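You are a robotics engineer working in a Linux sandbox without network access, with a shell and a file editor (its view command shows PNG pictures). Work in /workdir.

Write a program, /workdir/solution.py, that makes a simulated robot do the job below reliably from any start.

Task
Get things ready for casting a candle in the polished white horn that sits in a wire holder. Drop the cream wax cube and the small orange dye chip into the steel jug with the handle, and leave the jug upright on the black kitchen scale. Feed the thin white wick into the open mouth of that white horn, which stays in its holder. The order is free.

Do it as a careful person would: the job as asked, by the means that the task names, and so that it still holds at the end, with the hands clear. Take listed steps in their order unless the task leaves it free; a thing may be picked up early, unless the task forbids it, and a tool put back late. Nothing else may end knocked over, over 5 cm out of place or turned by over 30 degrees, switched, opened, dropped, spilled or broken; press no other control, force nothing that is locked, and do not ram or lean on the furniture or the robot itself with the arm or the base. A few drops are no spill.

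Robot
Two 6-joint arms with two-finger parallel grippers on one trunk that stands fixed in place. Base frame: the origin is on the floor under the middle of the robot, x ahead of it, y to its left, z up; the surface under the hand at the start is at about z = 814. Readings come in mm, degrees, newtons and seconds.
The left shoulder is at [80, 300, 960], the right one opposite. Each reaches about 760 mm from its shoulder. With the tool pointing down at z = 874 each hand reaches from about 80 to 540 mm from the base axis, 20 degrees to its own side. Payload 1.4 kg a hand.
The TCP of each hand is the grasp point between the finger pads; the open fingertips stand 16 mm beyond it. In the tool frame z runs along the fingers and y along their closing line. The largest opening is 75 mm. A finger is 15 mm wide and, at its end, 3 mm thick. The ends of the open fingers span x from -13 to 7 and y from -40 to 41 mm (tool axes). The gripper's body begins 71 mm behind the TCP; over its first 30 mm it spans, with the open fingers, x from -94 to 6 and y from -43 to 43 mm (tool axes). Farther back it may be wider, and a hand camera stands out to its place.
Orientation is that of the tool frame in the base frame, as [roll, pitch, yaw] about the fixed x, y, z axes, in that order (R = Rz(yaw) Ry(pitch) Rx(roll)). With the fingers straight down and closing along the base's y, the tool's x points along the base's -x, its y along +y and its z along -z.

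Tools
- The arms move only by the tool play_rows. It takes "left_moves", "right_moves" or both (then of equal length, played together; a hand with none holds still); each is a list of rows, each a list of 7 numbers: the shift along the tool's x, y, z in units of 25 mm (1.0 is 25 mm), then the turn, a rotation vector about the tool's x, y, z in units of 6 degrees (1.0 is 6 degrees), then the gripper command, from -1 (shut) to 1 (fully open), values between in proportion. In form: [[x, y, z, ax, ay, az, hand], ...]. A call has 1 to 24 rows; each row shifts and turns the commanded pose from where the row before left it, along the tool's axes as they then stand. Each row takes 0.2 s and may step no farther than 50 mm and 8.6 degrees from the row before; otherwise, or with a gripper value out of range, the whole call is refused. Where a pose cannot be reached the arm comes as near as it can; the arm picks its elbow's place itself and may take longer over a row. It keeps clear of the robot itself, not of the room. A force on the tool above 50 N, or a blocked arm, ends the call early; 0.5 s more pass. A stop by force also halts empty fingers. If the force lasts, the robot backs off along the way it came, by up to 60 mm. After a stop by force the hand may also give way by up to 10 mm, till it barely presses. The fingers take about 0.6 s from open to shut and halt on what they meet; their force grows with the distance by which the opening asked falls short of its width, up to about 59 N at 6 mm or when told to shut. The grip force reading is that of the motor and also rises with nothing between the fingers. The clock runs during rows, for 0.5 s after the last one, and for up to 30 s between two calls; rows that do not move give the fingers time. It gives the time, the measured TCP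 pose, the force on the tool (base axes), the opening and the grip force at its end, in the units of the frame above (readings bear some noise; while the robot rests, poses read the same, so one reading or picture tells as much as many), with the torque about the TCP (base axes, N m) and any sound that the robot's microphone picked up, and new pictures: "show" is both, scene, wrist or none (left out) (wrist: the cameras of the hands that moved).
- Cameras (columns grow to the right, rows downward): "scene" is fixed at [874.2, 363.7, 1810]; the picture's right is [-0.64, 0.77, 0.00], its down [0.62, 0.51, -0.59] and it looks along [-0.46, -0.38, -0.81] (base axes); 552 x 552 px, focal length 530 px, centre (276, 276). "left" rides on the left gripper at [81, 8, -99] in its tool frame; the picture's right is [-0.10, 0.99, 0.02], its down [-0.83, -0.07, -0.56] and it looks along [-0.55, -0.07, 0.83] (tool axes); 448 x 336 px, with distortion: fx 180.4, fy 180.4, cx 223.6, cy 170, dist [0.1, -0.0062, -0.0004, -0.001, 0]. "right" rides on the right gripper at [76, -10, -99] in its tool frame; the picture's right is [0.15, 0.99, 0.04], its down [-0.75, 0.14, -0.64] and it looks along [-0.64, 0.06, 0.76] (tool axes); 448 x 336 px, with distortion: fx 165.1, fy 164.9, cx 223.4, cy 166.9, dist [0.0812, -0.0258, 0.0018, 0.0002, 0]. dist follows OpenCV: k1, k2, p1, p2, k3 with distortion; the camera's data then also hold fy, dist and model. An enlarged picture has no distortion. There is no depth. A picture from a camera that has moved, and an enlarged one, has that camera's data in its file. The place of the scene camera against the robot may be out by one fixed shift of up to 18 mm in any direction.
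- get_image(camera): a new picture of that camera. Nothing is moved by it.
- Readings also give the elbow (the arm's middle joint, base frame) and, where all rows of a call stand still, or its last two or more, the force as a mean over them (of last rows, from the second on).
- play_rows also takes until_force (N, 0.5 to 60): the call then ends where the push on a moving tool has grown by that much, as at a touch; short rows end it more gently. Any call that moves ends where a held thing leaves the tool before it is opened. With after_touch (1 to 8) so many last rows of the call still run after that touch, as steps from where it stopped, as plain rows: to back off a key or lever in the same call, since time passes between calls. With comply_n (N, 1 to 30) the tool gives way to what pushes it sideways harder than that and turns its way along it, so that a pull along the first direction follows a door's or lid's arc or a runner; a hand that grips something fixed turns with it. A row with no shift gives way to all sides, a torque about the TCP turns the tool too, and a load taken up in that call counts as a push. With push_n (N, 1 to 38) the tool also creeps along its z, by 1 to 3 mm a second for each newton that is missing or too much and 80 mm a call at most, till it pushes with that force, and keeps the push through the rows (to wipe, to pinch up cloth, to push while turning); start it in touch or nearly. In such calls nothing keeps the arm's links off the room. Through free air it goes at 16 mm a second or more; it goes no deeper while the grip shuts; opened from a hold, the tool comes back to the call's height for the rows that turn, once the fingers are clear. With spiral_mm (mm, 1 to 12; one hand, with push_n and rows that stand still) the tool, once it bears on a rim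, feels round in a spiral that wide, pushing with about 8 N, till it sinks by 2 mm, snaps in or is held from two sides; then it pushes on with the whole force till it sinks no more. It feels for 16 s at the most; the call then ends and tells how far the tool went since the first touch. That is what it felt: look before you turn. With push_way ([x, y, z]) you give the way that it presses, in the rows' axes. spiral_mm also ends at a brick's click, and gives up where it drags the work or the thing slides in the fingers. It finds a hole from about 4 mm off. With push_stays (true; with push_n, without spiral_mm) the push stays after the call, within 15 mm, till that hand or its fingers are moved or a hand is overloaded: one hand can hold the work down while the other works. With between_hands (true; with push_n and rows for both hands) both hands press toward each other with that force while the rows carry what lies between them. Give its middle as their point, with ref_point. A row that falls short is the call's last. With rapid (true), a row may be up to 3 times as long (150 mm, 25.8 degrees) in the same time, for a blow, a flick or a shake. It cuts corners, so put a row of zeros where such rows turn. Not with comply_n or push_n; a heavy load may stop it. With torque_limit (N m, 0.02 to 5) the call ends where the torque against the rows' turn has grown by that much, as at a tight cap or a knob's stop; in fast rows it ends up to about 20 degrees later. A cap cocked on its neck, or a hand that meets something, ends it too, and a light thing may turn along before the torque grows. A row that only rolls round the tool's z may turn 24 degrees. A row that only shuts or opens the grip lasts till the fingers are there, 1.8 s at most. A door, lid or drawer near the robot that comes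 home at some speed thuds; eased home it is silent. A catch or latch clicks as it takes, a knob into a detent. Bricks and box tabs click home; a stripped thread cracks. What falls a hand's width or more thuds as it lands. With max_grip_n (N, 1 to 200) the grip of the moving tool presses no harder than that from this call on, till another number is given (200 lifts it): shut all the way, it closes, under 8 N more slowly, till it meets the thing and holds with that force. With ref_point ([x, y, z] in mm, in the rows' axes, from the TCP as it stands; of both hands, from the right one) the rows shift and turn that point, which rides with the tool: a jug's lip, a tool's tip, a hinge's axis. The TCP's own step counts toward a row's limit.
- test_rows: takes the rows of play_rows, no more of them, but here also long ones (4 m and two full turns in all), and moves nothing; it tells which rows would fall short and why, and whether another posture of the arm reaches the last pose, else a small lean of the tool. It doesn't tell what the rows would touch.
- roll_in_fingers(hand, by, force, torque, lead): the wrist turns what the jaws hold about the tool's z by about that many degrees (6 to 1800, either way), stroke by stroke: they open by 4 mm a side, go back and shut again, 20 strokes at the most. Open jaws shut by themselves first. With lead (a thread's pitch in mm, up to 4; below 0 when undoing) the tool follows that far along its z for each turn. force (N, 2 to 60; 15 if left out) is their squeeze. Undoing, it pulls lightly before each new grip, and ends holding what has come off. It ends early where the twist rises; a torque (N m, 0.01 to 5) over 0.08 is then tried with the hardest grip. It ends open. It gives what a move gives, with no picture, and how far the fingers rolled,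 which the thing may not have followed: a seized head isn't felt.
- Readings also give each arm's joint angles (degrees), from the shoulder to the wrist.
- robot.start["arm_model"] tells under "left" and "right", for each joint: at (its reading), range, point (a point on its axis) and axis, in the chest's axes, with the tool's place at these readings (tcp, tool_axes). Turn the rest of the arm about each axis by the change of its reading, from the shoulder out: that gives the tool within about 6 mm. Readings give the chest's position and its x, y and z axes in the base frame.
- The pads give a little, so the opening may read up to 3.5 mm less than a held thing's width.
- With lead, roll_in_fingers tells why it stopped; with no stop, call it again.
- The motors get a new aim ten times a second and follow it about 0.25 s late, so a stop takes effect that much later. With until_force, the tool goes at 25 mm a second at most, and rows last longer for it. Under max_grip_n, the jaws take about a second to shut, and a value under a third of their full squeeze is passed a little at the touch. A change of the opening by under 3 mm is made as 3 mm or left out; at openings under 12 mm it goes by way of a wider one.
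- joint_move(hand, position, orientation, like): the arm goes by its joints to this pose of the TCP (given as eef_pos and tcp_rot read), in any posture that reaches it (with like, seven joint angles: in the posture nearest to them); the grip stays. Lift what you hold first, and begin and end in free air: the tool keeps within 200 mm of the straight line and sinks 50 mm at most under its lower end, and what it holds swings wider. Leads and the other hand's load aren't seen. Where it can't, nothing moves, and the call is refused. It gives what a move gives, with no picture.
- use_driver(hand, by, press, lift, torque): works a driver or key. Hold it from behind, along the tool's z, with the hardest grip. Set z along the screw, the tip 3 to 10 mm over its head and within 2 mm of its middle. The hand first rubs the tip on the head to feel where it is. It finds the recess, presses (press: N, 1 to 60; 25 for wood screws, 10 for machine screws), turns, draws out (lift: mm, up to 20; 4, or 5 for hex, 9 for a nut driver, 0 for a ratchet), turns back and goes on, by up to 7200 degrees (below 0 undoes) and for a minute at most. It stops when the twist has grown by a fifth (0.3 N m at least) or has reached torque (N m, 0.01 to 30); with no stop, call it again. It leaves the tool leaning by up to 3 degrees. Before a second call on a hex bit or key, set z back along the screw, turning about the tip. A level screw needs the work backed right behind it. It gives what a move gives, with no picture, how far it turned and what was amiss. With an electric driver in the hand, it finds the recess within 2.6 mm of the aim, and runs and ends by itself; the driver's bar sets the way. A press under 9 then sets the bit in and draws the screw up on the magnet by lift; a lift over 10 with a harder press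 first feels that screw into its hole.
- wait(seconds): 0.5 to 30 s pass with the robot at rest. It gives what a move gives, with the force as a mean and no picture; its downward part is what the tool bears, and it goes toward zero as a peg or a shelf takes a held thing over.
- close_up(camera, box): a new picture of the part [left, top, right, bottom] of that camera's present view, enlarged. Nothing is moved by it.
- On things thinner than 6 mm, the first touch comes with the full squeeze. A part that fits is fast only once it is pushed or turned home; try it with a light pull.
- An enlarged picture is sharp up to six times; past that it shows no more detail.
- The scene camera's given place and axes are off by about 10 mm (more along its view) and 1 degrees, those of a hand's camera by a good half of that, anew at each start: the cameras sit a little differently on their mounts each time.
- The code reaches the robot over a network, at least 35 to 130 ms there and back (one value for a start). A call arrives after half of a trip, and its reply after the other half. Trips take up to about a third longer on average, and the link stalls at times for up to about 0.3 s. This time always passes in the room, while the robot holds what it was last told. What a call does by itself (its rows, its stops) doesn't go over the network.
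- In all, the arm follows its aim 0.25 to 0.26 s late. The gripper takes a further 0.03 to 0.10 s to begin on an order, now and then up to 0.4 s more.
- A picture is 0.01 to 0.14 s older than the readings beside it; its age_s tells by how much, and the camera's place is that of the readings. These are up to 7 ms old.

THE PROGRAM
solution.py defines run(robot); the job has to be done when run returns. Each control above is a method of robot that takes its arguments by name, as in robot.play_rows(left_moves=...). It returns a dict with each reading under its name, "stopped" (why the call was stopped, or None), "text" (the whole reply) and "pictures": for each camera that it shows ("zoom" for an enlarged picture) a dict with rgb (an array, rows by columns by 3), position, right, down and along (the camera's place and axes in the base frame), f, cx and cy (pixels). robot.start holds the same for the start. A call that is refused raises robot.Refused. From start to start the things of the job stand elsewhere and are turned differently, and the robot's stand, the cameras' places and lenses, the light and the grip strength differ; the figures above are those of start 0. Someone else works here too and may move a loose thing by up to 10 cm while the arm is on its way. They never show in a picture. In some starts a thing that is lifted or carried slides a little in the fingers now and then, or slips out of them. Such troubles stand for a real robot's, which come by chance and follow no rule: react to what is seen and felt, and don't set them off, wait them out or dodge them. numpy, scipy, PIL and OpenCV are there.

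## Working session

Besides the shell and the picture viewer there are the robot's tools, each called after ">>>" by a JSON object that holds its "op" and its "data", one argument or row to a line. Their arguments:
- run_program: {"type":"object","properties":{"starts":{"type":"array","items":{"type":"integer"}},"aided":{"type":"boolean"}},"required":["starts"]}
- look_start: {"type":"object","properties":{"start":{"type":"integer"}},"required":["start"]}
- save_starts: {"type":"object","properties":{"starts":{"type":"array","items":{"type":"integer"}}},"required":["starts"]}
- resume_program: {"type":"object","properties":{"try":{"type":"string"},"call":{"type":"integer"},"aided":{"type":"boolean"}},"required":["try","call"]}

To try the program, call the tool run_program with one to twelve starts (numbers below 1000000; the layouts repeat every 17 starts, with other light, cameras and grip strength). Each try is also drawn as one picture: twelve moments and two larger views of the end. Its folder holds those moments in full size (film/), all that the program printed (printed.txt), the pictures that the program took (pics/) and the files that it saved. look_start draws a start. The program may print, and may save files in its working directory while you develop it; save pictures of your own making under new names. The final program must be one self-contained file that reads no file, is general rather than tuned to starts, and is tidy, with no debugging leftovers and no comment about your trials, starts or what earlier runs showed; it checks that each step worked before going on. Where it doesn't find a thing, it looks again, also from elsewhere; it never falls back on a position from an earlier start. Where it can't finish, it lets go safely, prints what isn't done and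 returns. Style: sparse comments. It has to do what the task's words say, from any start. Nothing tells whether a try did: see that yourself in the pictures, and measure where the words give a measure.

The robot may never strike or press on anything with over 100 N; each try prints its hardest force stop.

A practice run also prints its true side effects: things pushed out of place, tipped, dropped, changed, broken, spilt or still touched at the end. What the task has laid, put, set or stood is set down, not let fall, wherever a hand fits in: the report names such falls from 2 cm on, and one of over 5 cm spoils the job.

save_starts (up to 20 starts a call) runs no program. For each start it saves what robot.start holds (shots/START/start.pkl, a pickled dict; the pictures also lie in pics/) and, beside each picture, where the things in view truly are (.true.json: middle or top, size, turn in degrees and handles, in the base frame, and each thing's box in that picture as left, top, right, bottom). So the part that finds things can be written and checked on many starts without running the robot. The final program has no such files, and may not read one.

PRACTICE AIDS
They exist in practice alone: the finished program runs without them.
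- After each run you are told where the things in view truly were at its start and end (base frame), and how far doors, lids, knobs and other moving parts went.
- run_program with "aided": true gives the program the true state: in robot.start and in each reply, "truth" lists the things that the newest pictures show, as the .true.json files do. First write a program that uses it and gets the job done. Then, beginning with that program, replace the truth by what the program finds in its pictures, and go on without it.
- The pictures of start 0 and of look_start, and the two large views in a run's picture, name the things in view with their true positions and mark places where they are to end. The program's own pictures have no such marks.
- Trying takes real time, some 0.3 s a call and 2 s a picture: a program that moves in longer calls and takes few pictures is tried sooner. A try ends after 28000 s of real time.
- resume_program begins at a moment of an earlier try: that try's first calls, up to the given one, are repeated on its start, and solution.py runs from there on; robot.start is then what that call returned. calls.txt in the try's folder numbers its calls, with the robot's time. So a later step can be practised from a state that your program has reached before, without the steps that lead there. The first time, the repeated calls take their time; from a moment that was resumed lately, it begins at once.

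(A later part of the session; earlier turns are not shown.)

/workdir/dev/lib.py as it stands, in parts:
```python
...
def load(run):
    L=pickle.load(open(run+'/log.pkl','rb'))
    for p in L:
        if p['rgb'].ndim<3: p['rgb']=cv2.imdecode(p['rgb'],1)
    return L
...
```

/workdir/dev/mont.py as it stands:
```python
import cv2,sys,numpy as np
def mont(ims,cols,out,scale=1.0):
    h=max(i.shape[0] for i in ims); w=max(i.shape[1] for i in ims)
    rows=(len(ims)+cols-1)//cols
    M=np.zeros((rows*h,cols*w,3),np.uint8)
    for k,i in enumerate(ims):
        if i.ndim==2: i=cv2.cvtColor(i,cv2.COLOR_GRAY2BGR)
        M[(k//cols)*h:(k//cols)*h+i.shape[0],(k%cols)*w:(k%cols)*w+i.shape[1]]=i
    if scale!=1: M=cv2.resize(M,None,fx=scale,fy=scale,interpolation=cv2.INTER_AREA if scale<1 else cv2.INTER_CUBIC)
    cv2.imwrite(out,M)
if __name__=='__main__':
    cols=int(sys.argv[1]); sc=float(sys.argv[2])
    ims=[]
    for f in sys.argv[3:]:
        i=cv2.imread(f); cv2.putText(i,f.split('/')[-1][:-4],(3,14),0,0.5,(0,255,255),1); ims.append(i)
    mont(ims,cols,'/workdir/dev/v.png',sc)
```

```bash
cd /workdir && cat src/c_calib.py; cat dev/lib.py dev/par.sh dev/t23.py dev/tags.py
```

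```text
# ---------------------------------------------------------------- where the cameras and fingers really are

def joint_axes(hand, q):
    points, T = arm_chain(hand, q)
    R = turn(2, q[0])
    axes = np.array([UP, R[:, 1], R[:, 1], R[:, 1], (R @ turn(1, q[1:4].sum()))[:, 0], T[:3, 2]])
    return axes, np.vstack([arm_root(hand), points, points[3]]), T


def droop(hand, q):
    """Degrees by which the wrist bends under the gripper's weight."""
    axes, pivots, T = joint_axes(hand, q)
    lever = np.cross(pivots[4] + 70 * T[:3, 2] - pivots, -UP)
    return (axes * lever).sum(1) * np.array([0, 0.0002, 0.0001, 0.0014, 0.0010, 0])


def finger_outline(opening):
    """Points on the fingers' outline, each with a neighbour that has the finger on its left."""
    z = np.r_[np.arange(10.5, -12, -2.0), np.arange(-12, -55, -3.0)]
    points, nexts = [], []
    for s in (1, -1):
        def outer(z):
            return np.c_[z * 0 + FINGER_FACE, s * (opening / 2 + np.interp(-z, -FINGER[:, 0], FINGER[:, 1])), z]

        def inner(z):
            return np.c_[np.interp(-z, -FINGER[:, 0], FINGER[:, 2]), z * 0 + s * opening / 2, z]

        tip = np.tile([FINGER_FACE, s * (opening / 2 + 0.7), FINGER[0, 0]], (8, 1))
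        points += [outer(z), inner(z[2:-4]), tip]
        nexts += [outer(z + 0.5 * s), inner(z[2:-4] - 0.5 * s), tip - [0, 1, 0]]
    return np.vstack(points), np.vstack(nexts)


def mount_shift(views, mount):
    """How far a hand's camera sits from its given place, by the outline of the open fingers."""
    points, nexts = finger_outline(views[0].opening[views[0].camera])
    edges = np.mean([slopes(v.tone, 0.9, 0.02) for v in views], 0)

    def project(p):
        return views[0].lens(apply(inverse(mount), p))

    normal, shift = across(project(nexts) - project(points)), np.zeros(3)
    for half, step, image in ((18, 2, blur(edges, 1.5)), (2.4, 0.6, edges), (0.6, 0.15, edges)):
        tries = shift + lattice(*[span(half, step)] * 3)
        fit = (sample(image, project(points - tries[:, None]), cv2.INTER_CUBIC) * normal).sum((1, 2))
        shift = tries[fit.argmax()]
    return shift


class Stance:
    """The pictures that one camera took from one place."""

    def __init__(self, view, slot):
        self.camera, self.slot, self.views = view.camera, slot, []
        self.q = view.joints.get(view.camera)
        self.T = view.given
        self.sheet = None


class Sheet:
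    """The pattern of the table top from one stance, as seen from above."""

    def __init__(self, stance, grid, z, half):
        self.grid, self.z, self.half, self.T = grid, z, half, stance.T
        self.image = np.zeros(grid.shape, np.float32)
        self.blur = np.full(grid.shape, np.inf, np.float32)
        wood = np.zeros(grid.shape, np.float32)
        for view in sorted(stance.views, key=lambda v: v.f):
            tone, seen = grid.lay(view, np.dstack([view.tone, view.wood.astype(np.float32)]), z, 0.38)
            self.image[seen] = np.clip(blur(tone[..., 0], 1.0) - blur(tone[..., 0], 4.0), -0.2, 0.2)[seen]
            self.blur[seen] = max(170.0 / view.f, 0.4)
            wood[seen] = tone[..., 1][seen]
        box = (2 * half + 1,) * 2
        self.usable = cv2.erode(np.isfinite(self.blur).astype(np.uint8), np.ones(box), borderValue=0) > 0
        self.usable &= cv2.blur(wood, box) > 0.55
        corner = cv2.cornerMinEigenVal(self.image, half + 1) * self.usable
        peaks = (corner == cv2.dilate(corner, disc(0.6 * half))) & (corner > 6e-6)
        self.corners = np.argwhere(peaks)[np.argsort(-corner[peaks])][:350]

    def rays(self, cells):
        return unit(apply(inverse(self.T), self.grid.place(cells, self.z)))

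    def match(self, other, reach):
        h, found = self.half, []
        for r, c in self.corners[other.usable[tuple(self.corners.T)]][:130]:
            r0, c0 = max(r - reach, h), max(c - reach, h)
            fit = cv2.matchTemplate(other.image[r0 - h:r + h + reach + 1, c0 - h:c + h + reach + 1],
                                    self.image[r - h:r + h + 1, c - h:c + h + 1], cv2.TM_CCOEFF_NORMED)
            _, best, _, (j, i) = cv2.minMaxLoc(fit)
            s = fit[i - 1:i + 2, j - 1:j + 2]
            if best < 0.68 or s.shape != (3, 3) or not other.usable[r0 + i, c0 + j]:
                continue
            mixed = (s[0, 2] + s[2, 0] - s[0, 0] - s[2, 2]) / 4
            curve = np.array([[2 * best - s[1, 0] - s[1, 2], mixed], [mixed, 2 * best - s[0, 1] - s[2, 1]]])
            if np.linalg.eigvalsh(curve)[0] < 0.015:
                continue
            d = np.linalg.solve(curve, [s[1, 2] - s[1, 0], s[2, 1] - s[0, 1]]) / 2
            if abs(d).max() < 1.2:
                found.append([c, r, c0 + j + d[0], r0 + i + d[1], self.blur[r, c], other.blur[r, c]])
        return np.array(found).reshape(-1, 6)


def plane_terms(eye, points):
    """How points on the table move with the camera and the table's height, and their spread."""
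    d = points - eye
    P = np.zeros((len(d), 2, 3))
    P[:, 0, 0] = P[:, 1, 1] = 1
    P[:, :, 2] = -d[:, :2] / d[:, 2:]
    slope = np.concatenate([P, np.radians(np.cross(d[:, None], P)), -P[:, :, 2:]], 2)
    return slope, P @ P.transpose(0, 2, 1) * (d * d).sum(1)[:, None, None]


class Calibration:
    """Joint offsets, camera mounts and the table's height, from the table's pattern in all pictures."""

    BLOCK = {"scene": 1, "left": 7, "right": 22}

    def __init__(self, start):
        arm = [1.2] * 3 + [0.45] * 3 + [0.7, 0.7, 0.8, 3.5, 2.5, 3] + [20.0] * 3
        self.spread = np.r_[40.0, [10.0] * 3, [0.9] * 3, arm, arm]
        self.first = {h: joints_of(start, h) for h in HANDS}
        self.x = np.zeros(len(self.spread))
        self.guess = min(start[h + "_eef_pos"][2] for h in HANDS) - 75.0
        self.stances, self.ties, self.wood = [], [], {}
        self.given_mount = {h: inverse(pose_of(start, h)) @ View(start["pictures"][h], h, start).given for h in HANDS}
        self.mount = dict(self.given_mount)
        self.grid = Grid(WORK_LOW, WORK_HIGH, 1.5)

    @property
    def table(self):
        return self.guess + self.x[0]

    def offsets(self, hand, q):
        b = self.BLOCK[hand]
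        return self.x[b + 6:b + 12] + droop(hand, q)

    def root_shift(self, hand):
        b = self.BLOCK[hand]
        return self.x[b + 12:b + 15]

    def tool(self, hand, q):
        """The tool's true frame at the joint readings q."""
        return shifted(forward(hand, q + self.offsets(hand, q)), self.root_shift(hand))

    def joints(self, hand, T, margin=0.0):
        """The joint readings at which the tool truly is at T, or None."""
        q = solve_arm(hand, shifted(T, -self.root_shift(hand)), -20.0)
        if q is None:
            return None
        q = q - self.offsets(hand, q)
        return q if np.all(q >= JOINT_LOW + margin) and np.all(q <= JOINT_HIGH - margin) else None

    def camera_on_tool(self, hand):
        b = self.BLOCK[hand]
        return from_twist(self.x[b:b + 6]) @ self.mount[hand]

    def add(self, view):
        if view.camera in HANDS:
            q = solve_arm(view.camera, view.given @ inverse(self.given_mount[view.camera]), -20.0)
            view.joints[view.camera] = view.joints[view.camera] if q is None else q
        last = next((s for s in self.stances[::-1] if s.camera == view.camera), None)
        if last is None or (last.q is not None and abs(last.q - view.joints[view.camera]).max() > 0.5):
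            last = Stance(view, len(self.x))
            self.stances.append(last)
            self.x, self.spread = np.r_[self.x, np.zeros(6)], np.r_[self.spread, 0.14, 0.07, 0.08, 0.1, 0.2, 0.15]
        last.views.append(view)
        view.stance = last
        self.place(last)
        self.mask(view)

    def hide_robot(self, view):
        view.free = view.inside.copy()
        for hand in HANDS:
            if hand == view.camera:
                for hull in gripper_hulls(view.opening[hand]):
                    view.hide(apply(inverse(self.camera_on_tool(hand)), hull), 0.012)
                continue
            chain, tool = arm_chain(hand, view.joints[hand] + self.offsets(hand, view.joints[hand]))
            ball = 42 * unit(lattice(*[(-1.0, 0.0, 1.0)] * 3))
            hulls = [np.vstack([a + ball, b + ball]) for a, b in zip(chain, [*chain[1:], apply(tool, [-44, 0, -110])])]
            hulls += [apply(tool, h) for h in gripper_hulls(view.opening[hand]) + [ball / 2 + [88, 0, -110]]]
            for hull in hulls:
                view.hide(apply(inverse(view.T), hull + self.root_shift(hand)), 0.004)

    def mask(self, view):
        self.hide_robot(view)
        spots = Grid((430, -600), (850, 600), 12).points(self.table)
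        colours = sample(view.rgb, view.project(spots[view.sees(spots)]), cv2.INTER_NEAREST).astype(float)
        kind = (view.camera, view.enlarged)
        if len(colours) > 400 or (kind not in self.wood and len(colours)):
            red = (colours[:, 0] - colours[:, 1:].mean(1)) / (colours[:, 0] + 20.0)
            least = np.percentile(red, 85)
            if least > 0.12 or kind not in self.wood:
                self.wood[kind] = np.median(colours[red >= min(0.65 * least, least)], 0)
        view.wood_colour = self.wood.get(kind, next(iter(self.wood.values()), np.array([120.0, 85.0, 70.0])))
        view.wood = like_wood(view.rgb, view.wood_colour)

    def place(self, stance):
        """Sets a stance's frame and notes how that follows the unknowns."""
        b = self.BLOCK[stance.camera]
        if stance.q is None:
            pivot = stance.T = stance.views[0].given @ from_twist(self.x[b:b + 6])
        else:
            q = stance.q + self.offsets(stance.camera, stance.q) + self.x[stance.slot:stance.slot + 6]
            axes, pivots, pivot = joint_axes(stance.camera, q)
            stance.T = pivot @ self.camera_on_tool(stance.camera)
        R, eye = pivot[:3, :3], stance.T[:3, 3]
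        stance.columns = np.r_[0, b:b + 6]
        slope = np.block([[R, np.radians(np.cross(R.T, eye - pivot[:3, 3])).T], [0 * R, R]])
        if stance.q is not None:
            by_joint = np.vstack([np.radians(np.cross(axes, eye - pivots)).T, axes.T])
            slope = np.hstack([slope, by_joint, np.eye(6, 3), by_joint])
            stance.columns = np.r_[0, b:b + 15, stance.slot:stance.slot + 6]
            stance.T = shifted(stance.T, self.root_shift(stance.camera))
        stance.slope = np.zeros((7, len(stance.columns)))
        stance.slope[:6, 1:], stance.slope[6, 0] = slope, 1
        for view in stance.views:
            view.T = stance.T @ inverse(stance.views[0].given) @ view.given

    def tie(self, a, b, reach):
        m = a.sheet.match(b.sheet, reach)
        if len(m) >= 5 and reach > 8:
            _, kept = cv2.estimateAffine2D(m[:, :2].copy(), m[:, 2:4].copy(), ransacReprojThreshold=2.5)
            m = m[:0] if kept is None else m[kept.ravel() > 0]
        if len(m) >= 5:
            self.ties.append((a, b, a.sheet.rays(m[:, :2]), b.sheet.rays(m[:, 2:4]), m[:, 4:, None, None] ** 2))

    def adjust(self, noises):
        support = 0.0
        for noise in noises:
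            H = np.diag(self.spread ** -2.0)
            for hand in HANDS:
                axes, pivots, T = joint_axes(hand, self.first[hand])
                J = np.vstack([np.radians(np.cross(axes, T[:3, 3] - pivots)), np.eye(3)]) / 3.5
                b = self.BLOCK[hand] + 6
                H[b:b + 9, b:b + 9] += J @ J.T
            g, support = H @ self.x, 0.0
            for a, b, rays_a, rays_b, blurs in self.ties:
                hits = []
                for s, rays in ((a, rays_a), (b, rays_b)):
                    d = rays @ s.T[:3, :3].T
                    hits.append(s.T[:3, 3] + d * (self.table - s.T[2, 3]) / np.minimum(d[:, 2:], -0.05))
                (Ja, Ca), (Jb, Cb) = (plane_terms(s.T[:3, 3], np.mean(hits, 0)) for s in (a, b))
                W = np.linalg.inv((Ca * blurs[:, 0] + Cb * blurs[:, 1]) * (noise / 1000) ** 2)
                r = (hits[0] - hits[1])[:, :2]
                trust = (1 + np.einsum("ni,nij,nj->n", r, W, r) / 3) ** -2
                support += trust.sum()
                J = np.concatenate([Ja @ a.slope, -Jb @ b.slope], 2)
                JW = J.transpose(0, 2, 1) @ (W * 0.3 * trust[:, None, None])
                columns = np.r_[a.columns, b.columns]
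                np.add.at(H, np.ix_(columns, columns), np.tensordot(JW, J, ((0, 2), (0, 1))))
                np.add.at(g, columns, np.einsum("nij,nj->i", JW, r))
            self.x = self.x - np.linalg.solve(H, g)
            for stance in self.stances:
                self.place(stance)
        return support

    def tie_all(self, grid, half, reach):
        self.ties = []
        for k, stance in enumerate(self.stances):
            stance.sheet = Sheet(stance, grid, self.table, half)
            for earlier in self.stances[:k]:
                self.tie(stance, earlier, reach)

    def restart(self, x):
        self.x = x
        for stance in self.stances:
            self.place(stance)

    def solve(self):
        views = [v for s in self.stances for v in s.views]
        for hand in HANDS:
            whole = [v for v in views if v.camera == hand and not v.enlarged]
            self.mount[hand] = shifted(self.mount[hand], mount_shift(whole, self.mount[hand]))
        self.restart(self.x)
        for view in views:
            self.mask(view)
        self.tie_all(Grid(WORK_LOW, WORK_HIGH, 3.5), 10, 30)
        tries = []
        for height in (-50, -25, 0, 25, 50):
            self.restart(np.r_[height, np.zeros(len(self.x) - 1)])
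            tries.append((self.adjust((60, 40, 25, 15, 10, 7, 5, 4, 4)), self.x))
        self.restart(max(tries, key=lambda t: t[0])[1])
        self.tie_all(Grid(WORK_LOW, WORK_HIGH, 2.5), 10, 8)
        self.adjust((12, 8, 6, 4, 3, 3))
        for view in views:
            self.mask(view)
        self.tie_all(self.grid, 11, 4)
        return self.adjust((3, 2, 1.5, 1.5, 1.2, 1.2, 1.2, 1.2))

    def register(self, view):
        """Ties a later picture to the earlier ones."""
        stance = view.stance
        stance.sheet = Sheet(stance, self.grid, self.table, 11)
        self.ties = [t for t in self.ties if t[0] is not stance]
        others = [s for s in self.stances if s.sheet and s is not stance]
        for other in others[:11] + others[11:][-3:]:
            self.tie(stance, other, 7)
        self.adjust((10, 5, 2.5, 1.5, 1.2, 1.2))
import os
os.environ['OPENBLAS_NUM_THREADS']='1'
import glob,pickle,sys,time,itertools
for _f in sorted(glob.glob('/workdir/src/*.py')): exec(compile(open(_f).read(),_f,'exec'))
sys.path.insert(0,'/workdir/dev')
from mont import mont
cv2.setNumThreads(1)
np.set_printoptions(precision=1,suppress=True,linewidth=220)
def runs(pats): return [r for p in pats for r in sorted(glob.glob('/workdir/runs/'+p),key=lambda s:(s.split('_start')[0],int(s.split('start')[-1])))]
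def load(run):
    L=pickle.load(open(run+'/log.pkl','rb'))
    for p in L:
        if p['rgb'].ndim<3: p['rgb']=cv2.imdecode(p['rgb'],1)
    return L
def mkview(p):
    v=View(p,p['cam'],p['now'],bool(p['box'])); v.tag=p['tag']; v.truth=p.get('truth'); return v
def bgr(v): return v.rgb[...,::-1].copy()
def dots(im,uv,c=(0,255,0),r=1):
    for u in np.reshape(uv,(-1,2)): cv2.circle(im,tuple(np.clip(u*8,-9e4,9e4).round().astype(int)),int(r*8),c,-1,cv2.LINE_AA,3)
def upright(v,im): return cv2.resize(im,(336,336),interpolation=cv2.INTER_AREA) if v.camera=='scene' else im[::-1,::-1].copy()
def true_jug(T):
    J=T['big wax jug']; c=np.array(J['centre'])-level(J['yaw'])*(J['size'][0]-J['size'][1])/2; c[2]=J['foot_top_z'][1]
    return c,J['yaw'],J['size'][2]
def true_mouth(T):
    H=T['polished horn']; m=np.array(H['centre'])+level(H['yaw'])*(-H['size'][0]/2+H['size'][1]/2); m[2]=H['foot_top_z'][1]
    return m,H['yaw']
def later(cal,L,rx,reg=True):
    import re; out=[]
    for p in L[25:]:
        if re.fullmatch(rx,p['tag']):
            v=mkview(p); cal.add(v); out.append(v)
            if reg and v.camera!='scene' and v.stance.sheet is None: cal.register(v)
    return out
def survey_of(run):
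    """cal + survey views for both kinds of log"""
    if not os.path.exists(run+'/cal.pkl'):
        L=load(run); st=dict(L[0]['now'],pictures={p['cam']:p for p in L[:3]}); cal=Calibration(st)
        n=next(i for i,p in enumerate(L) if i>3 and p['cam']=='scene' and p['box'])+1
        V=[mkview(p) for p in L[3:n]]
        for v in V: cal.add(v)
        cal.solve(); pickle.dump((cal,[None]*3+V),open(run+'/cal.pkl','wb'))
    cal,V=pickle.load(open(run+'/cal.pkl','rb'))
    return cal,V[3:],V[-1].truth
def pics(cal,L,idx):
    out=[mkview(L[i]) for i in idx]
    for v in out: cal.add(v)
    return out
def crop(v,im,P,mm,n=160):
    uv=v.project(P); r=mm/v.pixel_mm(P); s=n/(2*r)*(1 if v.camera=='scene' else -1)
    return cv2.warpAffine(im,np.array([[s,0,n/2-s*uv[0]],[0,s,n/2-s*uv[1]]]),(n,n),flags=cv2.INTER_CUBIC)
#!/bin/bash
# usage: [R=008] par.sh script [args] : runs on the sets of one batch in two halves
R=${R:-008}
python "$@" "${R}_start*[02468]" > /tmp/a.txt 2>&1 &
python "$@" "${R}_start*[13579]" > /tmp/b.txt 2>&1
wait; cat /tmp/a.txt /tmp/b.txt
# replay of all glances: true fit / fit when displaced / best false candidate
exec(open('/workdir/dev/lib.py').read())
import re
TN = {"wax cube": "wax cube", "dye chip": "dye chip", "wick": "tabbed wick", "jug": "big wax jug", "horn": "polished horn", "scale": "kitchen scale"}
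def looks(run,name):
    for l in open(run+'/log.txt'):
        m=re.search(r'refit '+name+r' ([slr]{2,3}) pic (\d+) \[([^\]]*)\] fit (\S+)',l)
        if m and float(m[4])>.2: yield range(int(m[2])-len(m[1]),int(m[2])),np.array(m[3].split(),float)
name=sys.argv[1]
for run in runs(sys.argv[2:]):
    cal,V,T=survey_of(run); L=load(run); top=TableTop(V,cal.table); out=[]; room=Room()
    def tall(T): room.things={'jug':Thing(at=true_jug(T)[0]),'horn':Thing(at=true_mouth(V[-1].truth)[0])}
    tall(T); F=sorted(candidates(name,[room.hide_tall_things(v,name,None) for v in V],top),key=lambda t:-t.fit)
    out.append(f"S {F[0].fit:.2f}/{max([t.fit for t in F if norm(t.at-F[0].at)>10],default=0):.2f} e{norm((F[0].at-T[TN[name]]['centre'])[:2]):.1f}")
    for idx,at in list(looks(run,name))[:4]:
        W=pics(cal,L,idx); tt=W[-1].truth; tall(tt); W=[room.hide_tall_things(v,name,at) for v in W]; P=np.array(tt[TN[name]]['centre'])
        th=lambda d:Thing(**{**vars(F[0]),'at':at+d})
        r=refit(name,W,top,th(np.array([1.5,-1.5,0]))); off=max(refit(name,W,top,th(d*level(a))).fit for a in range(0,360,60) for d in (30,))
        C=candidates(name,W,top,at+[40,-40,0],125)
        y=f" y{wrap(r.yaw-tt[name]['yaw'],90):.0f}" if name in BITS else ''
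        out.append(f"{r.fit:.2f}/{off:.2f} e{norm((r.at-P)[:2]):.1f}{y} c{max([t.fit for t in C if norm((t.at-at)[:2])<10],default=0):.2f}/{max([t.fit for t in C if norm((t.at-at)[:2])>10],default=0):.2f}")
    print(run[-2:],' | '.join(out).replace('0.','.'))
import pickle,cv2,sys,re
sys.path.insert(0,'/workdir/dev')
from mont import mont
L=pickle.load(open(f'/workdir/runs/{sys.argv[1]}/log.pkl','rb'))
ims=[]
for i,p in enumerate(L):
    if re.fullmatch(sys.argv[2],p['tag']) or re.fullmatch(sys.argv[2],p['tag']+':'+p['cam']) or re.fullmatch(sys.argv[2],str(i)):
        im=(p['rgb'] if p['rgb'].ndim==3 else cv2.imdecode(p['rgb'],1))[...,::-1]
        im=cv2.resize(im,(336,336),interpolation=cv2.INTER_AREA) if p['cam']=='scene' else im[::-1,::-1].copy()
        cv2.putText(im,f"{i} {p['tag']} {p['cam']}",(3,14),0,0.5,(0,255,255),1); ims.append(im)
mont(ims,int(sys.argv[3]) if len(sys.argv)>3 else 4,'/workdir/dev/v.png',float(sys.argv[4]) if len(sys.argv)>4 else 1)
```

```bash
cd /workdir && cat runs/008_start4/log.txt | cut -c1-200; ls runs/008_start4
```

```text
   3.2  == survey call 1 pic 3
  20.7  solve 612 table 792.1 [792.0, 816.0] L [ 0.3  0.1 -0.3 -2.6  0.4 -0.1] R [ 0.   0.6 -0.3  4.6  1.2 -2.6]
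  20.7  cands jug 24 [419.7 119.5 913.9] fit 0.79 err [ 0.5  0.9 -0.1] dyaw 1 | [ 640.7 -678.4  912.8] fit 0.12 err [ 221.5 -797.1   -1.2] dyaw -147
  20.7  cands horn 24 [ 650.7   43.9 1013. ] fit 0.53 err [ 3.5 -0.2 -2. ] | [ 515.   520.1 1028.9] fit 0.13 err [-132.3  476.1   13.9]
  20.7  cands scale 24 [ 437.1 -167.7  809.1] fit 0.62 err [0.1 0.3 1.1] | [ 539.9 -480.1  809.1] fit 0.07 err [ 102.9 -312.1    1.1]
  20.7  cands wick 24 [573.5 -43.4 792.1] fit 0.76 err [ 0.2 -1.4  2.1] | [855.4  89.1 792.1] fit 0.29 err [281.5 131.    2.1]
  20.7  cands wax cube 24 [316.7  59.4 804. ] fit 0.52 err [ 0.7 -0.6  0. ] dyaw -1 size [26.  26.4 23.9] | [ 447.6 -543.6  805. ] fit 0.28 err [ 131.6 -603.6    1. ] dyaw -7 size [29.2 29.  25.9]
  20.7  cands dye chip 24 [386.  -34.  796.9] fit 0.65 err [-1.   0.   0.9] dyaw 10 size [14.  14.   9.6]
  20.7  choose wick left at [569.7 -42.6 879.2] t58 off20 o40 room43 cost1
  20.7  choose wax cube right at [314.8  58.7 812.5] t23 off-33 o50 room17 cost6
  20.7  choose dye chip left at [384.3 -34.  809.5] t8 off46 o38 room31 cost2
  20.7  == wick call 30 pic 27
  20.7   choose wick left at [569.7 -42.6 879.2] t58 off20 o40 room43 cost1
  37.6   travel left [530.2 -32.2 953.5] lag [-0.7  0.9 -0.7] open 40.0
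  37.6   refit wick slr pic 30 [573.3 -43.4 792.1] fit 0.75 err [ 0.4 -1.4  2.1]
  37.6   choose wick left at [570.1 -42.6 879.2] t58 off20 o40 room44 cost1
  40.6   travel left [529.8 -32.4 950.8] lag [-1.5  0.7 -3.4] open 40.0
  42.6   settle [ 1.1  0.4 -0.4] F [-1.6, 1.2, 0.9] open 40.0
  42.6   refit wick slr pic 33 [574.7 -42.3 792.1] fit 0.47 err [2.1 0.1 2.1]
  42.6   refit wick slrslr pic 33 [574.5 -43.  792.1] fit 0.62 err [ 1.9 -0.6  2.1]
  44.8   settle [ 0.5  0.5 -0.9] F [-1.7, 0.6, 0.7] open 40.0
  47.8   jaws 0 -> 1.3 27.1 call 41
  49.8   feed left at [ 638.4   49.2 1038.5] t70 off0 o16 room17 cost0
  53.8   travel left [ 631.6   52.9 1139.2] lag [-1.7  1.5  2.2] open 1.3
  53.8   held wick sl pic 35 fit 0.32 dgrip [-0.4  0.   0.6] dend [-0.4  0.   0.6] err [2.7 2.8 0.5] nominal [2.1 3.1 0.3]
  53.8   refit horn sl pic 35 [ 652.2   45.3 1015.5] fit 0.59 err [4.9 1.2 0.5]
  53.8   feed left at [ 639.2   50.9 1040.8] t70 off0 o16 room17 cost0
  55.2   travel left [ 633.2   53.9 1139. ] lag [-0.9  0.9 -0.2] open 1.3
  58.0   settle [-0.2 -0.1  1.3] F [-1.9, 0.6, -3.2] open 1.3
  60.8   settle [0.2 0.4 0.6] F [2.7, -1.8, -0.7] open 1.3
  63.1   settle [-0.1  0.3 -1.3] F [-3.3, 0.6, -0.2] open 1.3
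  64.3   jaws 16 -> 16.2 0.1 call 52
  66.2  choose wax cube left at [314.8  58.7 812.5] t23 off65 o50 room17 cost6
  66.2  choose dye chip left at [384.3 -34.  809.5] t8 off46 o38 room31 cost2
  66.2  == wax cube call 55 pic 37
  66.2   choose wax cube left at [314.8  58.7 812.5] t23 off65 o50 room17 cost6
  71.5   travel left [314.2  62.8 907.5] lag [-0.6  4.1 -0.1] open 50.2
  71.5   refit wax cube slr pic 40 [316.8  58.6 804.1] fit 0.60 err [ 0.8 -1.4  0.1] dyaw -2 size [25.7 26.8 24.1]
  71.5   choose wax cube left at [314.8  57.9 812.5] t23 off64 o51 room17 cost6
  73.5   travel left [313.   59.8 906.4] lag [-1.8  1.9 -1.2] open 50.2
  75.5   settle [ 0.9 -0.8  0.7] F [-0.5, -0.8, 2.8] open 50.2
  75.5   refit wax cube slr pic 43 [317.3  58.6 803.8] fit 0.54 err [ 1.3 -1.4 -0.2] dyaw -4 size [26.4 27.  23.5]
  75.5   refit wax cube slrslr pic 43 [317.3  58.7 803.8] fit 0.56 err [ 1.3 -1.3 -0.2] dyaw -3 size [26.7 26.9 23.4]
  77.9   settle [ 1.5 -0.7  0. ] F [-0.4, 0.6, 1.7] open 50.2
  80.5   jaws 0 -> 27.4 15.9 call 66
  83.1   drop left at [415.9 121.4 915.9] t22 off0 o37 room13 cost0
  88.0   travel left [416.2 122.4 974.6] lag [ 0.2  1.  -1.3] open 27.4
  88.0   refit jug slr pic 46 [419.8 119.1 913.9] fit 0.66 err [ 0.5  0.5 -0.1] dyaw 0
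  88.0   drop left at [416. 121. 916.] t22 off0 o37 room13 cost0
  89.8   travel left [415.7 120.6 940.1] lag [-0.4 -0.3 -0.9] open 27.4
  91.6   settle [ 0.6 -0.5  1.2] F [0.2, 0.3, 0.3] open 27.4
  91.6    !! call 74 ['heard: thud']
  92.6   jaws 38 -> 38.3 0.0 call 74
  94.7  choose dye chip left at [384.3 -34.  809.5] t8 off46 o38 room31 cost2
  94.7  == dye chip call 75 pic 46
  94.7   choose dye chip left at [384.3 -34.  809.5] t8 off46 o38 room31 cost2
  98.2   travel left [384.1 -32.  907.3] lag [-0.2  2.   2.8] open 38.3
  98.2   refit dye chip slr pic 49 [387.1 -35.9 796.8] fit 0.69 err [ 0.1 -1.9  0.8] dyaw 6 size [12.1 12.7  9.4]
  98.2   choose dye chip left at [385.4 -35.8 809.4] t8 off42 o37 room31 cost2
 100.2   travel left [384.3 -32.5 905.1] lag [-1.2  3.3  0.7] open 38.3
 102.3   settle [ 0.1 -0.2 -0.5] F [-0.2, -0.5, 1.6] open 38.3
 102.3   refit dye chip slr pic 52 [387.1 -35.9 796.9] fit 0.73 err [ 0.1 -1.9  0.9] dyaw 10 size [14.  14.   9.6]
 102.3   refit dye chip slrslr pic 52 [387.1 -35.9 796.9] fit 0.75 err [ 0.1 -1.9  0.9] dyaw 10 size [14.  14.   9.6]
 104.3   settle [ 0.5  0.2 -1.2] F [0.4, -0.2, 1.6] open 38.3
 107.4   jaws 0 -> 13.3 16.7 call 86
 110.0   drop left at [414.4 121.8 920.6] t22 off0 o23 room19 cost0
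 114.9   travel left [414.7 121.5 978.5] lag [ 0.2 -0.3 -2.2] open 13.3
 114.9   refit jug slr pic 55 [419.3 118.5 913.7] fit 0.76 err [ 0.  -0.2 -0.3] dyaw 1
 114.9   drop left at [413.9 121.1 920.4] t22 off0 o23 room19 cost0
 116.6   travel left [414.  120.1 947. ] lag [ 0.1 -1.   1.6] open 13.3
 119.5   settle [ 1.8 -2.9  2.2] F [-4.3, 0.1, -3.1] open 13.3
 121.2   jaws 24 -> 24.3 0.0 call 95
 123.1  choose jug left at [446.5 145.9 906.1] t42 off-29 o30 room8 cost9
 123.1  == jug call 96 pic 55
 126.2   refit scale slr pic 58 [ 438.  -168.   809.1] fit 0.55 err [ 1.  -0.   1.1]
 126.2   choose jug right at [380.8 115.9 906.9] t30 off37 o30 room11 cost4
 131.6   travel right [383.8 116.5 977.5] lag [3.1 0.6 0.7] open 29.5
 131.6   refit jug slr pic 61 [418.9 119.7 914. ] fit 0.54 err [-0.3  1.1 -0. ] dyaw -2
 131.6   choose jug right at [380.2 119.7 907.1] t30 off33 o30 room11 cost4
 133.3   travel right [380.8 119.2 973.9] lag [ 0.6 -0.4 -3.2] open 29.5
 135.8   settle [-0.1  0.2 -1.2] F [5.7, 5.1, 1.4] open 29.5
 135.8   refit jug slr pic 64 [417.1 123.9 917.3] fit 0.55 err [-2.2  5.3  3.3] dyaw 3
 135.8   refit jug slrslr pic 64 [417.8 124.4 918.4] fit 0.44 err [-1.4  5.8  4.4] dyaw -9
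 141.2   settle [0.7 1.1 2.3] F [-0.5, -0.4, -0.7] open 29.5
 142.4   jaws 0 -> 5.8 53.8 call 115
 142.4   carry right at [378.8 124.2 945.3] t30 off32 o8 room31 cost0
 145.7   settle [ 2.3  2.  -0.9] F [-6.2, -6.3, -6.5] open 5.2
 150.5   settle [1.9 1.4 2.1] F [-0.2, -0.2, -7.0] open 5.2
 153.8   settle [ 0.3 -1.7 -0.9] F [1.9, 1.4, -2.9] open 5.2
 156.0   settle [ 0.2 -1.3  0.3] F [-0.3, 0.4, -1.0] open 5.2
 161.0   jaws 30 -> 30.2 0.1 call 125
 166.6   refit jug slr pic 67 [ 453.1 -160.6  930.1] fit 0.75 err [ 1.3 -0.8  0.1] dyaw 1
 166.6   refit scale slr pic 67 [ 438.1 -168.8  809.1] fit 0.46 err [ 1.1 -0.8  1.1]
 166.6  == back call 130 pic 67
 166.6  
 166.6  cpu 22 pics 67
cal.pkl
calls.txt
film
film.png
log.pkl
log.txt
pics
printed.txt
solution.py
```

```bash
cd /workdir && python dev/tags.py 008_start4 '35|36|52|53|54|58|59|60|63|64|65|66' 4 0.8
```

```text
(no output)
```

View /workdir/dev/v.png

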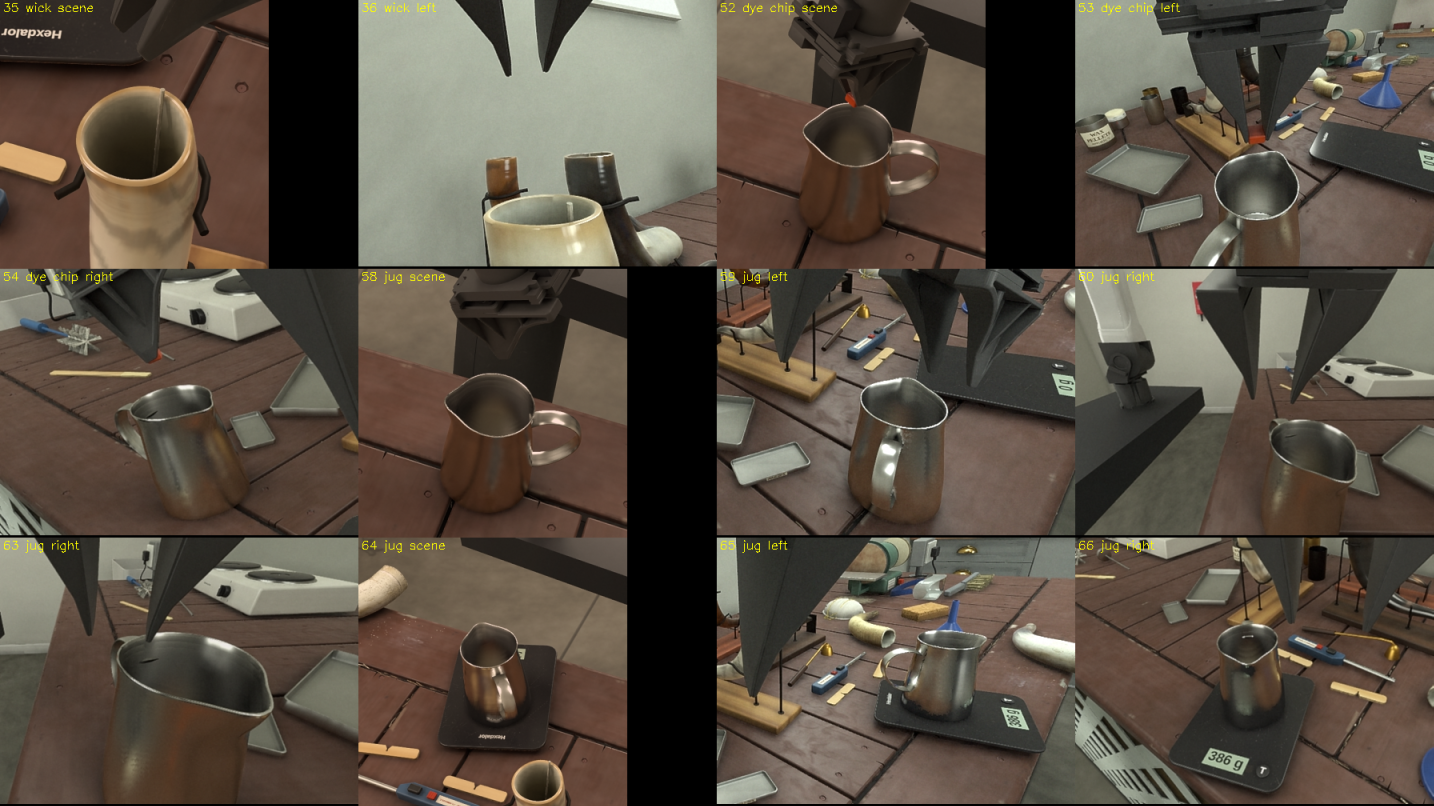

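>>> {"op": "save_starts", "data": {
  "starts": [100,101,102,103,104,105,106,107,108,109,110,111,112,113,114,115,116,117,118,119]
}}

```text
shots/100: start.pkl, pics/000_scene.true.json, pics/000_right.true.json, pics/000_left.true.json
shots/101: start.pkl, pics/000_scene.true.json, pics/000_right.true.json, pics/000_left.true.json
shots/102: start.pkl, pics/000_scene.true.json, pics/000_right.true.json, pics/000_left.true.json
shots/103: start.pkl, pics/000_scene.true.json, pics/000_right.true.json, pics/000_left.true.json
shots/104: start.pkl, pics/000_scene.true.json, pics/000_right.true.json, pics/000_left.true.json
shots/105: start.pkl, pics/000_scene.true.json, pics/000_right.true.json, pics/000_left.true.json
shots/106: start.pkl, pics/000_scene.true.json, pics/000_right.true.json, pics/000_left.true.json
shots/107: start.pkl, pics/000_scene.true.json, pics/000_right.true.json, pics/000_left.true.json
shots/108: start.pkl, pics/000_scene.true.json, pics/000_right.true.json, pics/000_left.true.json
shots/109: start.pkl, pics/000_scene.true.json, pics/000_right.true.json, pics/000_left.true.json
shots/110: start.pkl, pics/000_scene.true.json, pics/000_right.true.json, pics/000_left.true.json
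shots/111: start.pkl, pics/000_scene.true.json, pics/000_right.true.json, pics/000_left.true.json
shots/112: start.pkl, pics/000_scene.true.json, pics/000_right.true.json, pics/000_left.true.json
shots/113: start.pkl, pics/000_scene.true.json, pics/000_right.true.json, pics/000_left.true.json
shots/114: start.pkl, pics/000_scene.true.json, pics/000_right.true.json, pics/000_left.true.json
shots/115: start.pkl, pics/000_scene.true.json, pics/000_right.true.json, pics/000_left.true.json
shots/116: start.pkl, pics/000_scene.true.json, pics/000_right.true.json, pics/000_left.true.json
shots/117: start.pkl, pics/000_scene.true.json, pics/000_right.true.json, pics/000_left.true.json
shots/118: start.pkl, pics/000_scene.true.json, pics/000_right.true.json, pics/000_left.true.json
shots/119: start.pkl, pics/000_scene.true.json, pics/000_right.true.json, pics/000_left.true.json
```

>>> {"op": "save_starts", "data": {
  "starts": [120,121,122,123,124,125,126,127,128,129,130,131,132,133,134,135,136,137,138,139]
}}

```text
shots/120: start.pkl, pics/000_scene.true.json, pics/000_right.true.json, pics/000_left.true.json
shots/121: start.pkl, pics/000_scene.true.json, pics/000_right.true.json, pics/000_left.true.json
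shots/122: start.pkl, pics/000_scene.true.json, pics/000_right.true.json, pics/000_left.true.json
shots/123: start.pkl, pics/000_scene.true.json, pics/000_right.true.json, pics/000_left.true.json
shots/124: start.pkl, pics/000_scene.true.json, pics/000_right.true.json, pics/000_left.true.json
shots/125: start.pkl, pics/000_scene.true.json, pics/000_right.true.json, pics/000_left.true.json
shots/126: start.pkl, pics/000_scene.true.json, pics/000_right.true.json, pics/000_left.true.json
shots/127: start.pkl, pics/000_scene.true.json, pics/000_right.true.json, pics/000_left.true.json
shots/128: start.pkl, pics/000_scene.true.json, pics/000_right.true.json, pics/000_left.true.json
shots/129: start.pkl, pics/000_scene.true.json, pics/000_right.true.json, pics/000_left.true.json
shots/130: start.pkl, pics/000_scene.true.json, pics/000_right.true.json, pics/000_left.true.json
shots/131: start.pkl, pics/000_scene.true.json, pics/000_right.true.json, pics/000_left.true.json
shots/132: start.pkl, pics/000_scene.true.json, pics/000_right.true.json, pics/000_left.true.json
shots/133: start.pkl, pics/000_scene.true.json, pics/000_right.true.json, pics/000_left.true.json
shots/134: start.pkl, pics/000_scene.true.json, pics/000_right.true.json, pics/000_left.true.json
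shots/135: start.pkl, pics/000_scene.true.json, pics/000_right.true.json, pics/000_left.true.json
shots/136: start.pkl, pics/000_scene.true.json, pics/000_right.true.json, pics/000_left.true.json
shots/137: start.pkl, pics/000_scene.true.json, pics/000_right.true.json, pics/000_left.true.json
shots/138: start.pkl, pics/000_scene.true.json, pics/000_right.true.json, pics/000_left.true.json
shots/139: start.pkl, pics/000_scene.true.json, pics/000_right.true.json, pics/000_left.true.json
```

```bash
cd /workdir && cat > /tmp/s.py <<'E'
import json,glob,numpy as np
rows=[]
for d in glob.glob('shots/*'):
    n=int(d.split('/')[1]); T={}
    for f in glob.glob(d+'/pics/*.true.json'):
        J=json.load(open(f)); J=J if isinstance(J,list) else J.get('things',J)
        for t in J:
            if t['name'] not in T: T[t['name']]=t
    def s(k):
        t=T.get(k)
        return f"({t['centre'][0]:.0f},{t['centre'][1]:.0f}) y{t['yaw']:.0f} h{t['size'][2]:.0f}" if t else '--'
    rows.append((n%17,n,' | '.join(s(k) for k in ('tabbed wick','wax cube','dye chip','big wax jug','kitchen scale'))))
for r in sorted(rows): print(*r)
E
python /tmp/s.py
```

```text
0 0 (586,-122) y-102 h103 | (528,-94) y95 h25 | (354,27) y-167 h10 | (381,222) y32 h126 | (482,-271) y-66 h17
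0 17 (586,-122) y-102 h103 | (528,-94) y95 h25 | (354,27) y-167 h10 | (381,222) y32 h126 | (482,-271) y-66 h17
0 102 (586,-122) y-102 h103 | (528,-94) y95 h25 | (354,27) y-167 h10 | (381,222) y32 h126 | (482,-271) y-66 h17
0 119 (586,-122) y-102 h103 | (528,-94) y95 h25 | (354,27) y-167 h10 | (381,222) y32 h126 | (482,-271) y-66 h17
0 136 (586,-122) y-102 h103 | (528,-94) y95 h25 | (354,27) y-167 h10 | (381,222) y32 h126 | (482,-271) y-66 h17
1 1 (541,-162) y-101 h105 | (475,-39) y-13 h25 | (514,41) y-120 h10 | (395,144) y136 h128 | (385,-289) y-105 h18
1 18 (541,-162) y-101 h105 | (475,-39) y-13 h25 | (514,41) y-120 h10 | (395,144) y136 h128 | (385,-289) y-105 h18
1 103 (541,-162) y-101 h105 | (475,-39) y-13 h25 | (514,41) y-120 h10 | (395,144) y136 h128 | (385,-289) y-105 h18
1 120 (541,-162) y-101 h105 | (475,-39) y-13 h25 | (514,41) y-120 h10 | (395,144) y136 h128 | (385,-289) y-105 h18
1 137 (559,-170) y-96 h105 | (475,-39) y-13 h25 | (514,41) y-120 h10 | (395,144) y136 h128 | (385,-289) y-105 h18
2 2 (541,-120) y-104 h101 | (480,32) y11 h24 | (380,43) y-122 h9 | (406,165) y-52 h123 | (419,-202) y-108 h17
2 19 (541,-120) y-104 h101 | (480,32) y11 h24 | (380,43) y-122 h9 | (406,165) y-52 h123 | (419,-202) y-108 h17
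2 104 (541,-120) y-104 h101 | (480,32) y11 h24 | (380,43) y-122 h9 | (406,165) y-52 h123 | (419,-202) y-108 h17
2 121 (541,-120) y-104 h101 | (480,32) y11 h24 | (380,43) y-122 h9 | (406,165) y-52 h123 | (419,-202) y-108 h17
2 138 (541,-120) y-104 h101 | (480,32) y11 h24 | (380,43) y-122 h9 | (406,165) y-52 h123 | (419,-202) y-108 h17
3 3 (583,-91) y-112 h102 | (456,29) y132 h25 | (417,-78) y-69 h9 | (485,202) y120 h125 | (425,-211) y-113 h17
3 105 (583,-91) y-112 h102 | (456,29) y132 h25 | (417,-78) y-69 h9 | (485,202) y120 h125 | (425,-211) y-113 h17
3 122 (583,-91) y-112 h102 | (456,29) y132 h25 | (417,-78) y-69 h9 | (485,202) y120 h125 | (425,-211) y-113 h17
3 139 (583,-91) y-112 h102 | (456,29) y132 h25 | (417,-78) y-69 h9 | (485,202) y120 h125 | (425,-211) y-113 h17
4 4 (573,-42) y-98 h100 | (316,60) y-157 h24 | (387,-34) y-10 h9 | (411,139) y112 h122 | (437,-168) y-65 h17
4 106 (573,-42) y-98 h100 | (316,60) y-157 h24 | (387,-34) y-10 h9 | (411,139) y112 h122 | (437,-168) y-65 h17
4 123 (573,-42) y-98 h100 | (316,60) y-157 h24 | (387,-34) y-10 h9 | (411,139) y112 h122 | (437,-168) y-65 h17
5 5 (584,18) y-82 h100 | (407,34) y-170 h24 | (443,209) y-175 h9 | (357,267) y-151 h122 | (467,-80) y-84 h17
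5 107 (584,18) y-82 h100 | (407,34) y-170 h24 | (443,209) y-175 h9 | (357,267) y-151 h122 | (467,-80) y-84 h17
5 124 (584,18) y-82 h100 | (407,34) y-170 h24 | (443,209) y-175 h9 | (357,267) y-151 h122 | (467,-80) y-84 h17
6 6 (586,-28) y-104 h104 | (327,52) y-39 h25 | (548,71) y115 h10 | (389,206) y-8 h127 | (421,-170) y-99 h17
6 108 (586,-28) y-104 h104 | (327,52) y-39 h25 | (548,71) y115 h10 | (389,206) y-8 h127 | (421,-170) y-99 h17
6 125 (586,-28) y-104 h104 | (327,52) y-39 h25 | (548,71) y115 h10 | (389,206) y-8 h127 | (421,-170) y-99 h17
7 7 (651,-20) y-104 h103 | (420,-21) y-68 h25 | (544,92) y135 h10 | (483,286) y151 h126 | (521,-122) y-79 h17
7 109 (651,-20) y-104 h103 | (420,-21) y-68 h25 | (544,92) y135 h10 | (483,286) y151 h126 | (521,-122) y-79 h17
7 126 (651,-20) y-104 h103 | (420,-21) y-68 h25 | (544,92) y135 h10 | (483,286) y151 h126 | (521,-122) y-79 h17
8 8 (570,-59) y-92 h103 | (370,-62) y-24 h25 | (483,-28) y-12 h10 | (474,279) y-68 h126 | (432,-203) y-97 h17
8 110 (570,-59) y-92 h103 | (370,-62) y-24 h25 | (483,-28) y-12 h10 | (474,279) y-68 h126 | (432,-203) y-97 h17
8 127 (570,-59) y-92 h103 | (370,-62) y-24 h25 | (483,-28) y-12 h10 | (474,279) y-68 h126 | (432,-203) y-97 h17
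9 9 (607,-405) y-130 h100 | (529,-270) y-150 h24 | (534,-218) y137 h9 | (653,-99) y60 h122 | (437,-428) y-112 h17
9 111 (607,-405) y-130 h100 | (529,-270) y-150 h24 | (534,-218) y137 h9 | (653,-99) y60 h122 | (437,-428) y-112 h17
9 128 (607,-405) y-130 h100 | (529,-270) y-150 h24 | (534,-218) y137 h9 | (653,-99) y60 h122 | (437,-428) y-112 h17
10 10 (578,-64) y-95 h102 | (508,1) y-99 h25 | (353,79) y170 h9 | (412,298) y-147 h125 | (428,-189) y-80 h17
10 112 (578,-64) y-95 h102 | (508,1) y-99 h25 | (353,79) y170 h9 | (412,298) y-147 h125 | (428,-189) y-80 h17
10 129 (578,-64) y-95 h102 | (508,1) y-99 h25 | (353,79) y170 h9 | (412,298) y-147 h125 | (428,-189) y-80 h17
11 11 (558,-23) y-81 h103 | (471,41) y21 h25 | (420,132) y52 h10 | (372,222) y124 h125 | (428,-139) y-86 h17
11 113 (558,-23) y-81 h103 | (471,41) y21 h25 | (420,132) y52 h10 | (372,222) y124 h125 | (428,-139) y-86 h17
11 130 (558,-23) y-81 h103 | (471,41) y21 h25 | (420,132) y52 h10 | (372,222) y124 h125 | (428,-139) y-86 h17
12 12 (619,-94) y-82 h103 | (396,38) y107 h25 | (586,-41) y-60 h9 | (524,146) y99 h125 | (496,-200) y-90 h17
12 114 (619,-94) y-82 h103 | (396,38) y107 h25 | (586,-41) y-60 h9 | (524,146) y99 h125 | (496,-200) y-90 h17
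12 131 (619,-94) y-82 h103 | (396,38) y107 h25 | (586,-41) y-60 h9 | (524,146) y99 h125 | (496,-200) y-90 h17
13 13 (568,-11) y-83 h103 | (354,30) y-164 h25 | (424,55) y65 h10 | (367,205) y152 h126 | (456,-163) y-83 h17
13 115 (568,-11) y-83 h103 | (354,30) y-164 h25 | (424,55) y65 h10 | (367,205) y152 h126 | (456,-163) y-83 h17
13 132 (568,-11) y-83 h103 | (354,30) y-164 h25 | (424,55) y65 h10 | (367,205) y152 h126 | (456,-163) y-83 h17
14 14 (586,29) y-86 h100 | (445,102) y70 h24 | (484,11) y163 h9 | (385,268) y119 h122 | (441,-122) y-102 h17
14 116 (586,29) y-86 h100 | (445,102) y70 h24 | (484,11) y163 h9 | (385,268) y119 h122 | (441,-122) y-102 h17
14 133 (586,29) y-86 h100 | (445,102) y70 h24 | (484,11) y163 h9 | (385,268) y119 h122 | (441,-122) y-102 h17
15 15 (545,-83) y-91 h102 | (341,73) y-149 h25 | (417,-47) y-7 h9 | (435,187) y131 h125 | (417,-194) y-110 h17
15 100 (545,-83) y-91 h102 | (341,73) y-149 h25 | (417,-47) y-7 h9 | (435,187) y131 h125 | (417,-194) y-110 h17
15 117 (545,-83) y-91 h102 | (341,73) y-149 h25 | (417,-47) y-7 h9 | (435,187) y131 h125 | (417,-194) y-110 h17
15 134 (545,-83) y-91 h102 | (341,73) y-149 h25 | (417,-47) y-7 h9 | (435,187) y131 h125 | (417,-194) y-110 h17
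16 16 (556,-86) y-78 h101 | (324,-81) y-51 h24 | (431,-62) y-126 h9 | (392,227) y-90 h123 | (400,-216) y-82 h17
16 101 (556,-86) y-78 h101 | (324,-81) y-51 h24 | (431,-62) y-126 h9 | (392,227) y-90 h123 | (400,-216) y-82 h17
16 118 (556,-86) y-78 h101 | (324,-81) y-51 h24 | (431,-62) y-126 h9 | (392,227) y-90 h123 | (400,-216) y-82 h17
16 135 (556,-86) y-78 h101 | (324,-81) y-51 h24 | (431,-62) y-126 h9 | (392,227) y-90 h123 | (400,-216) y-82 h17
```

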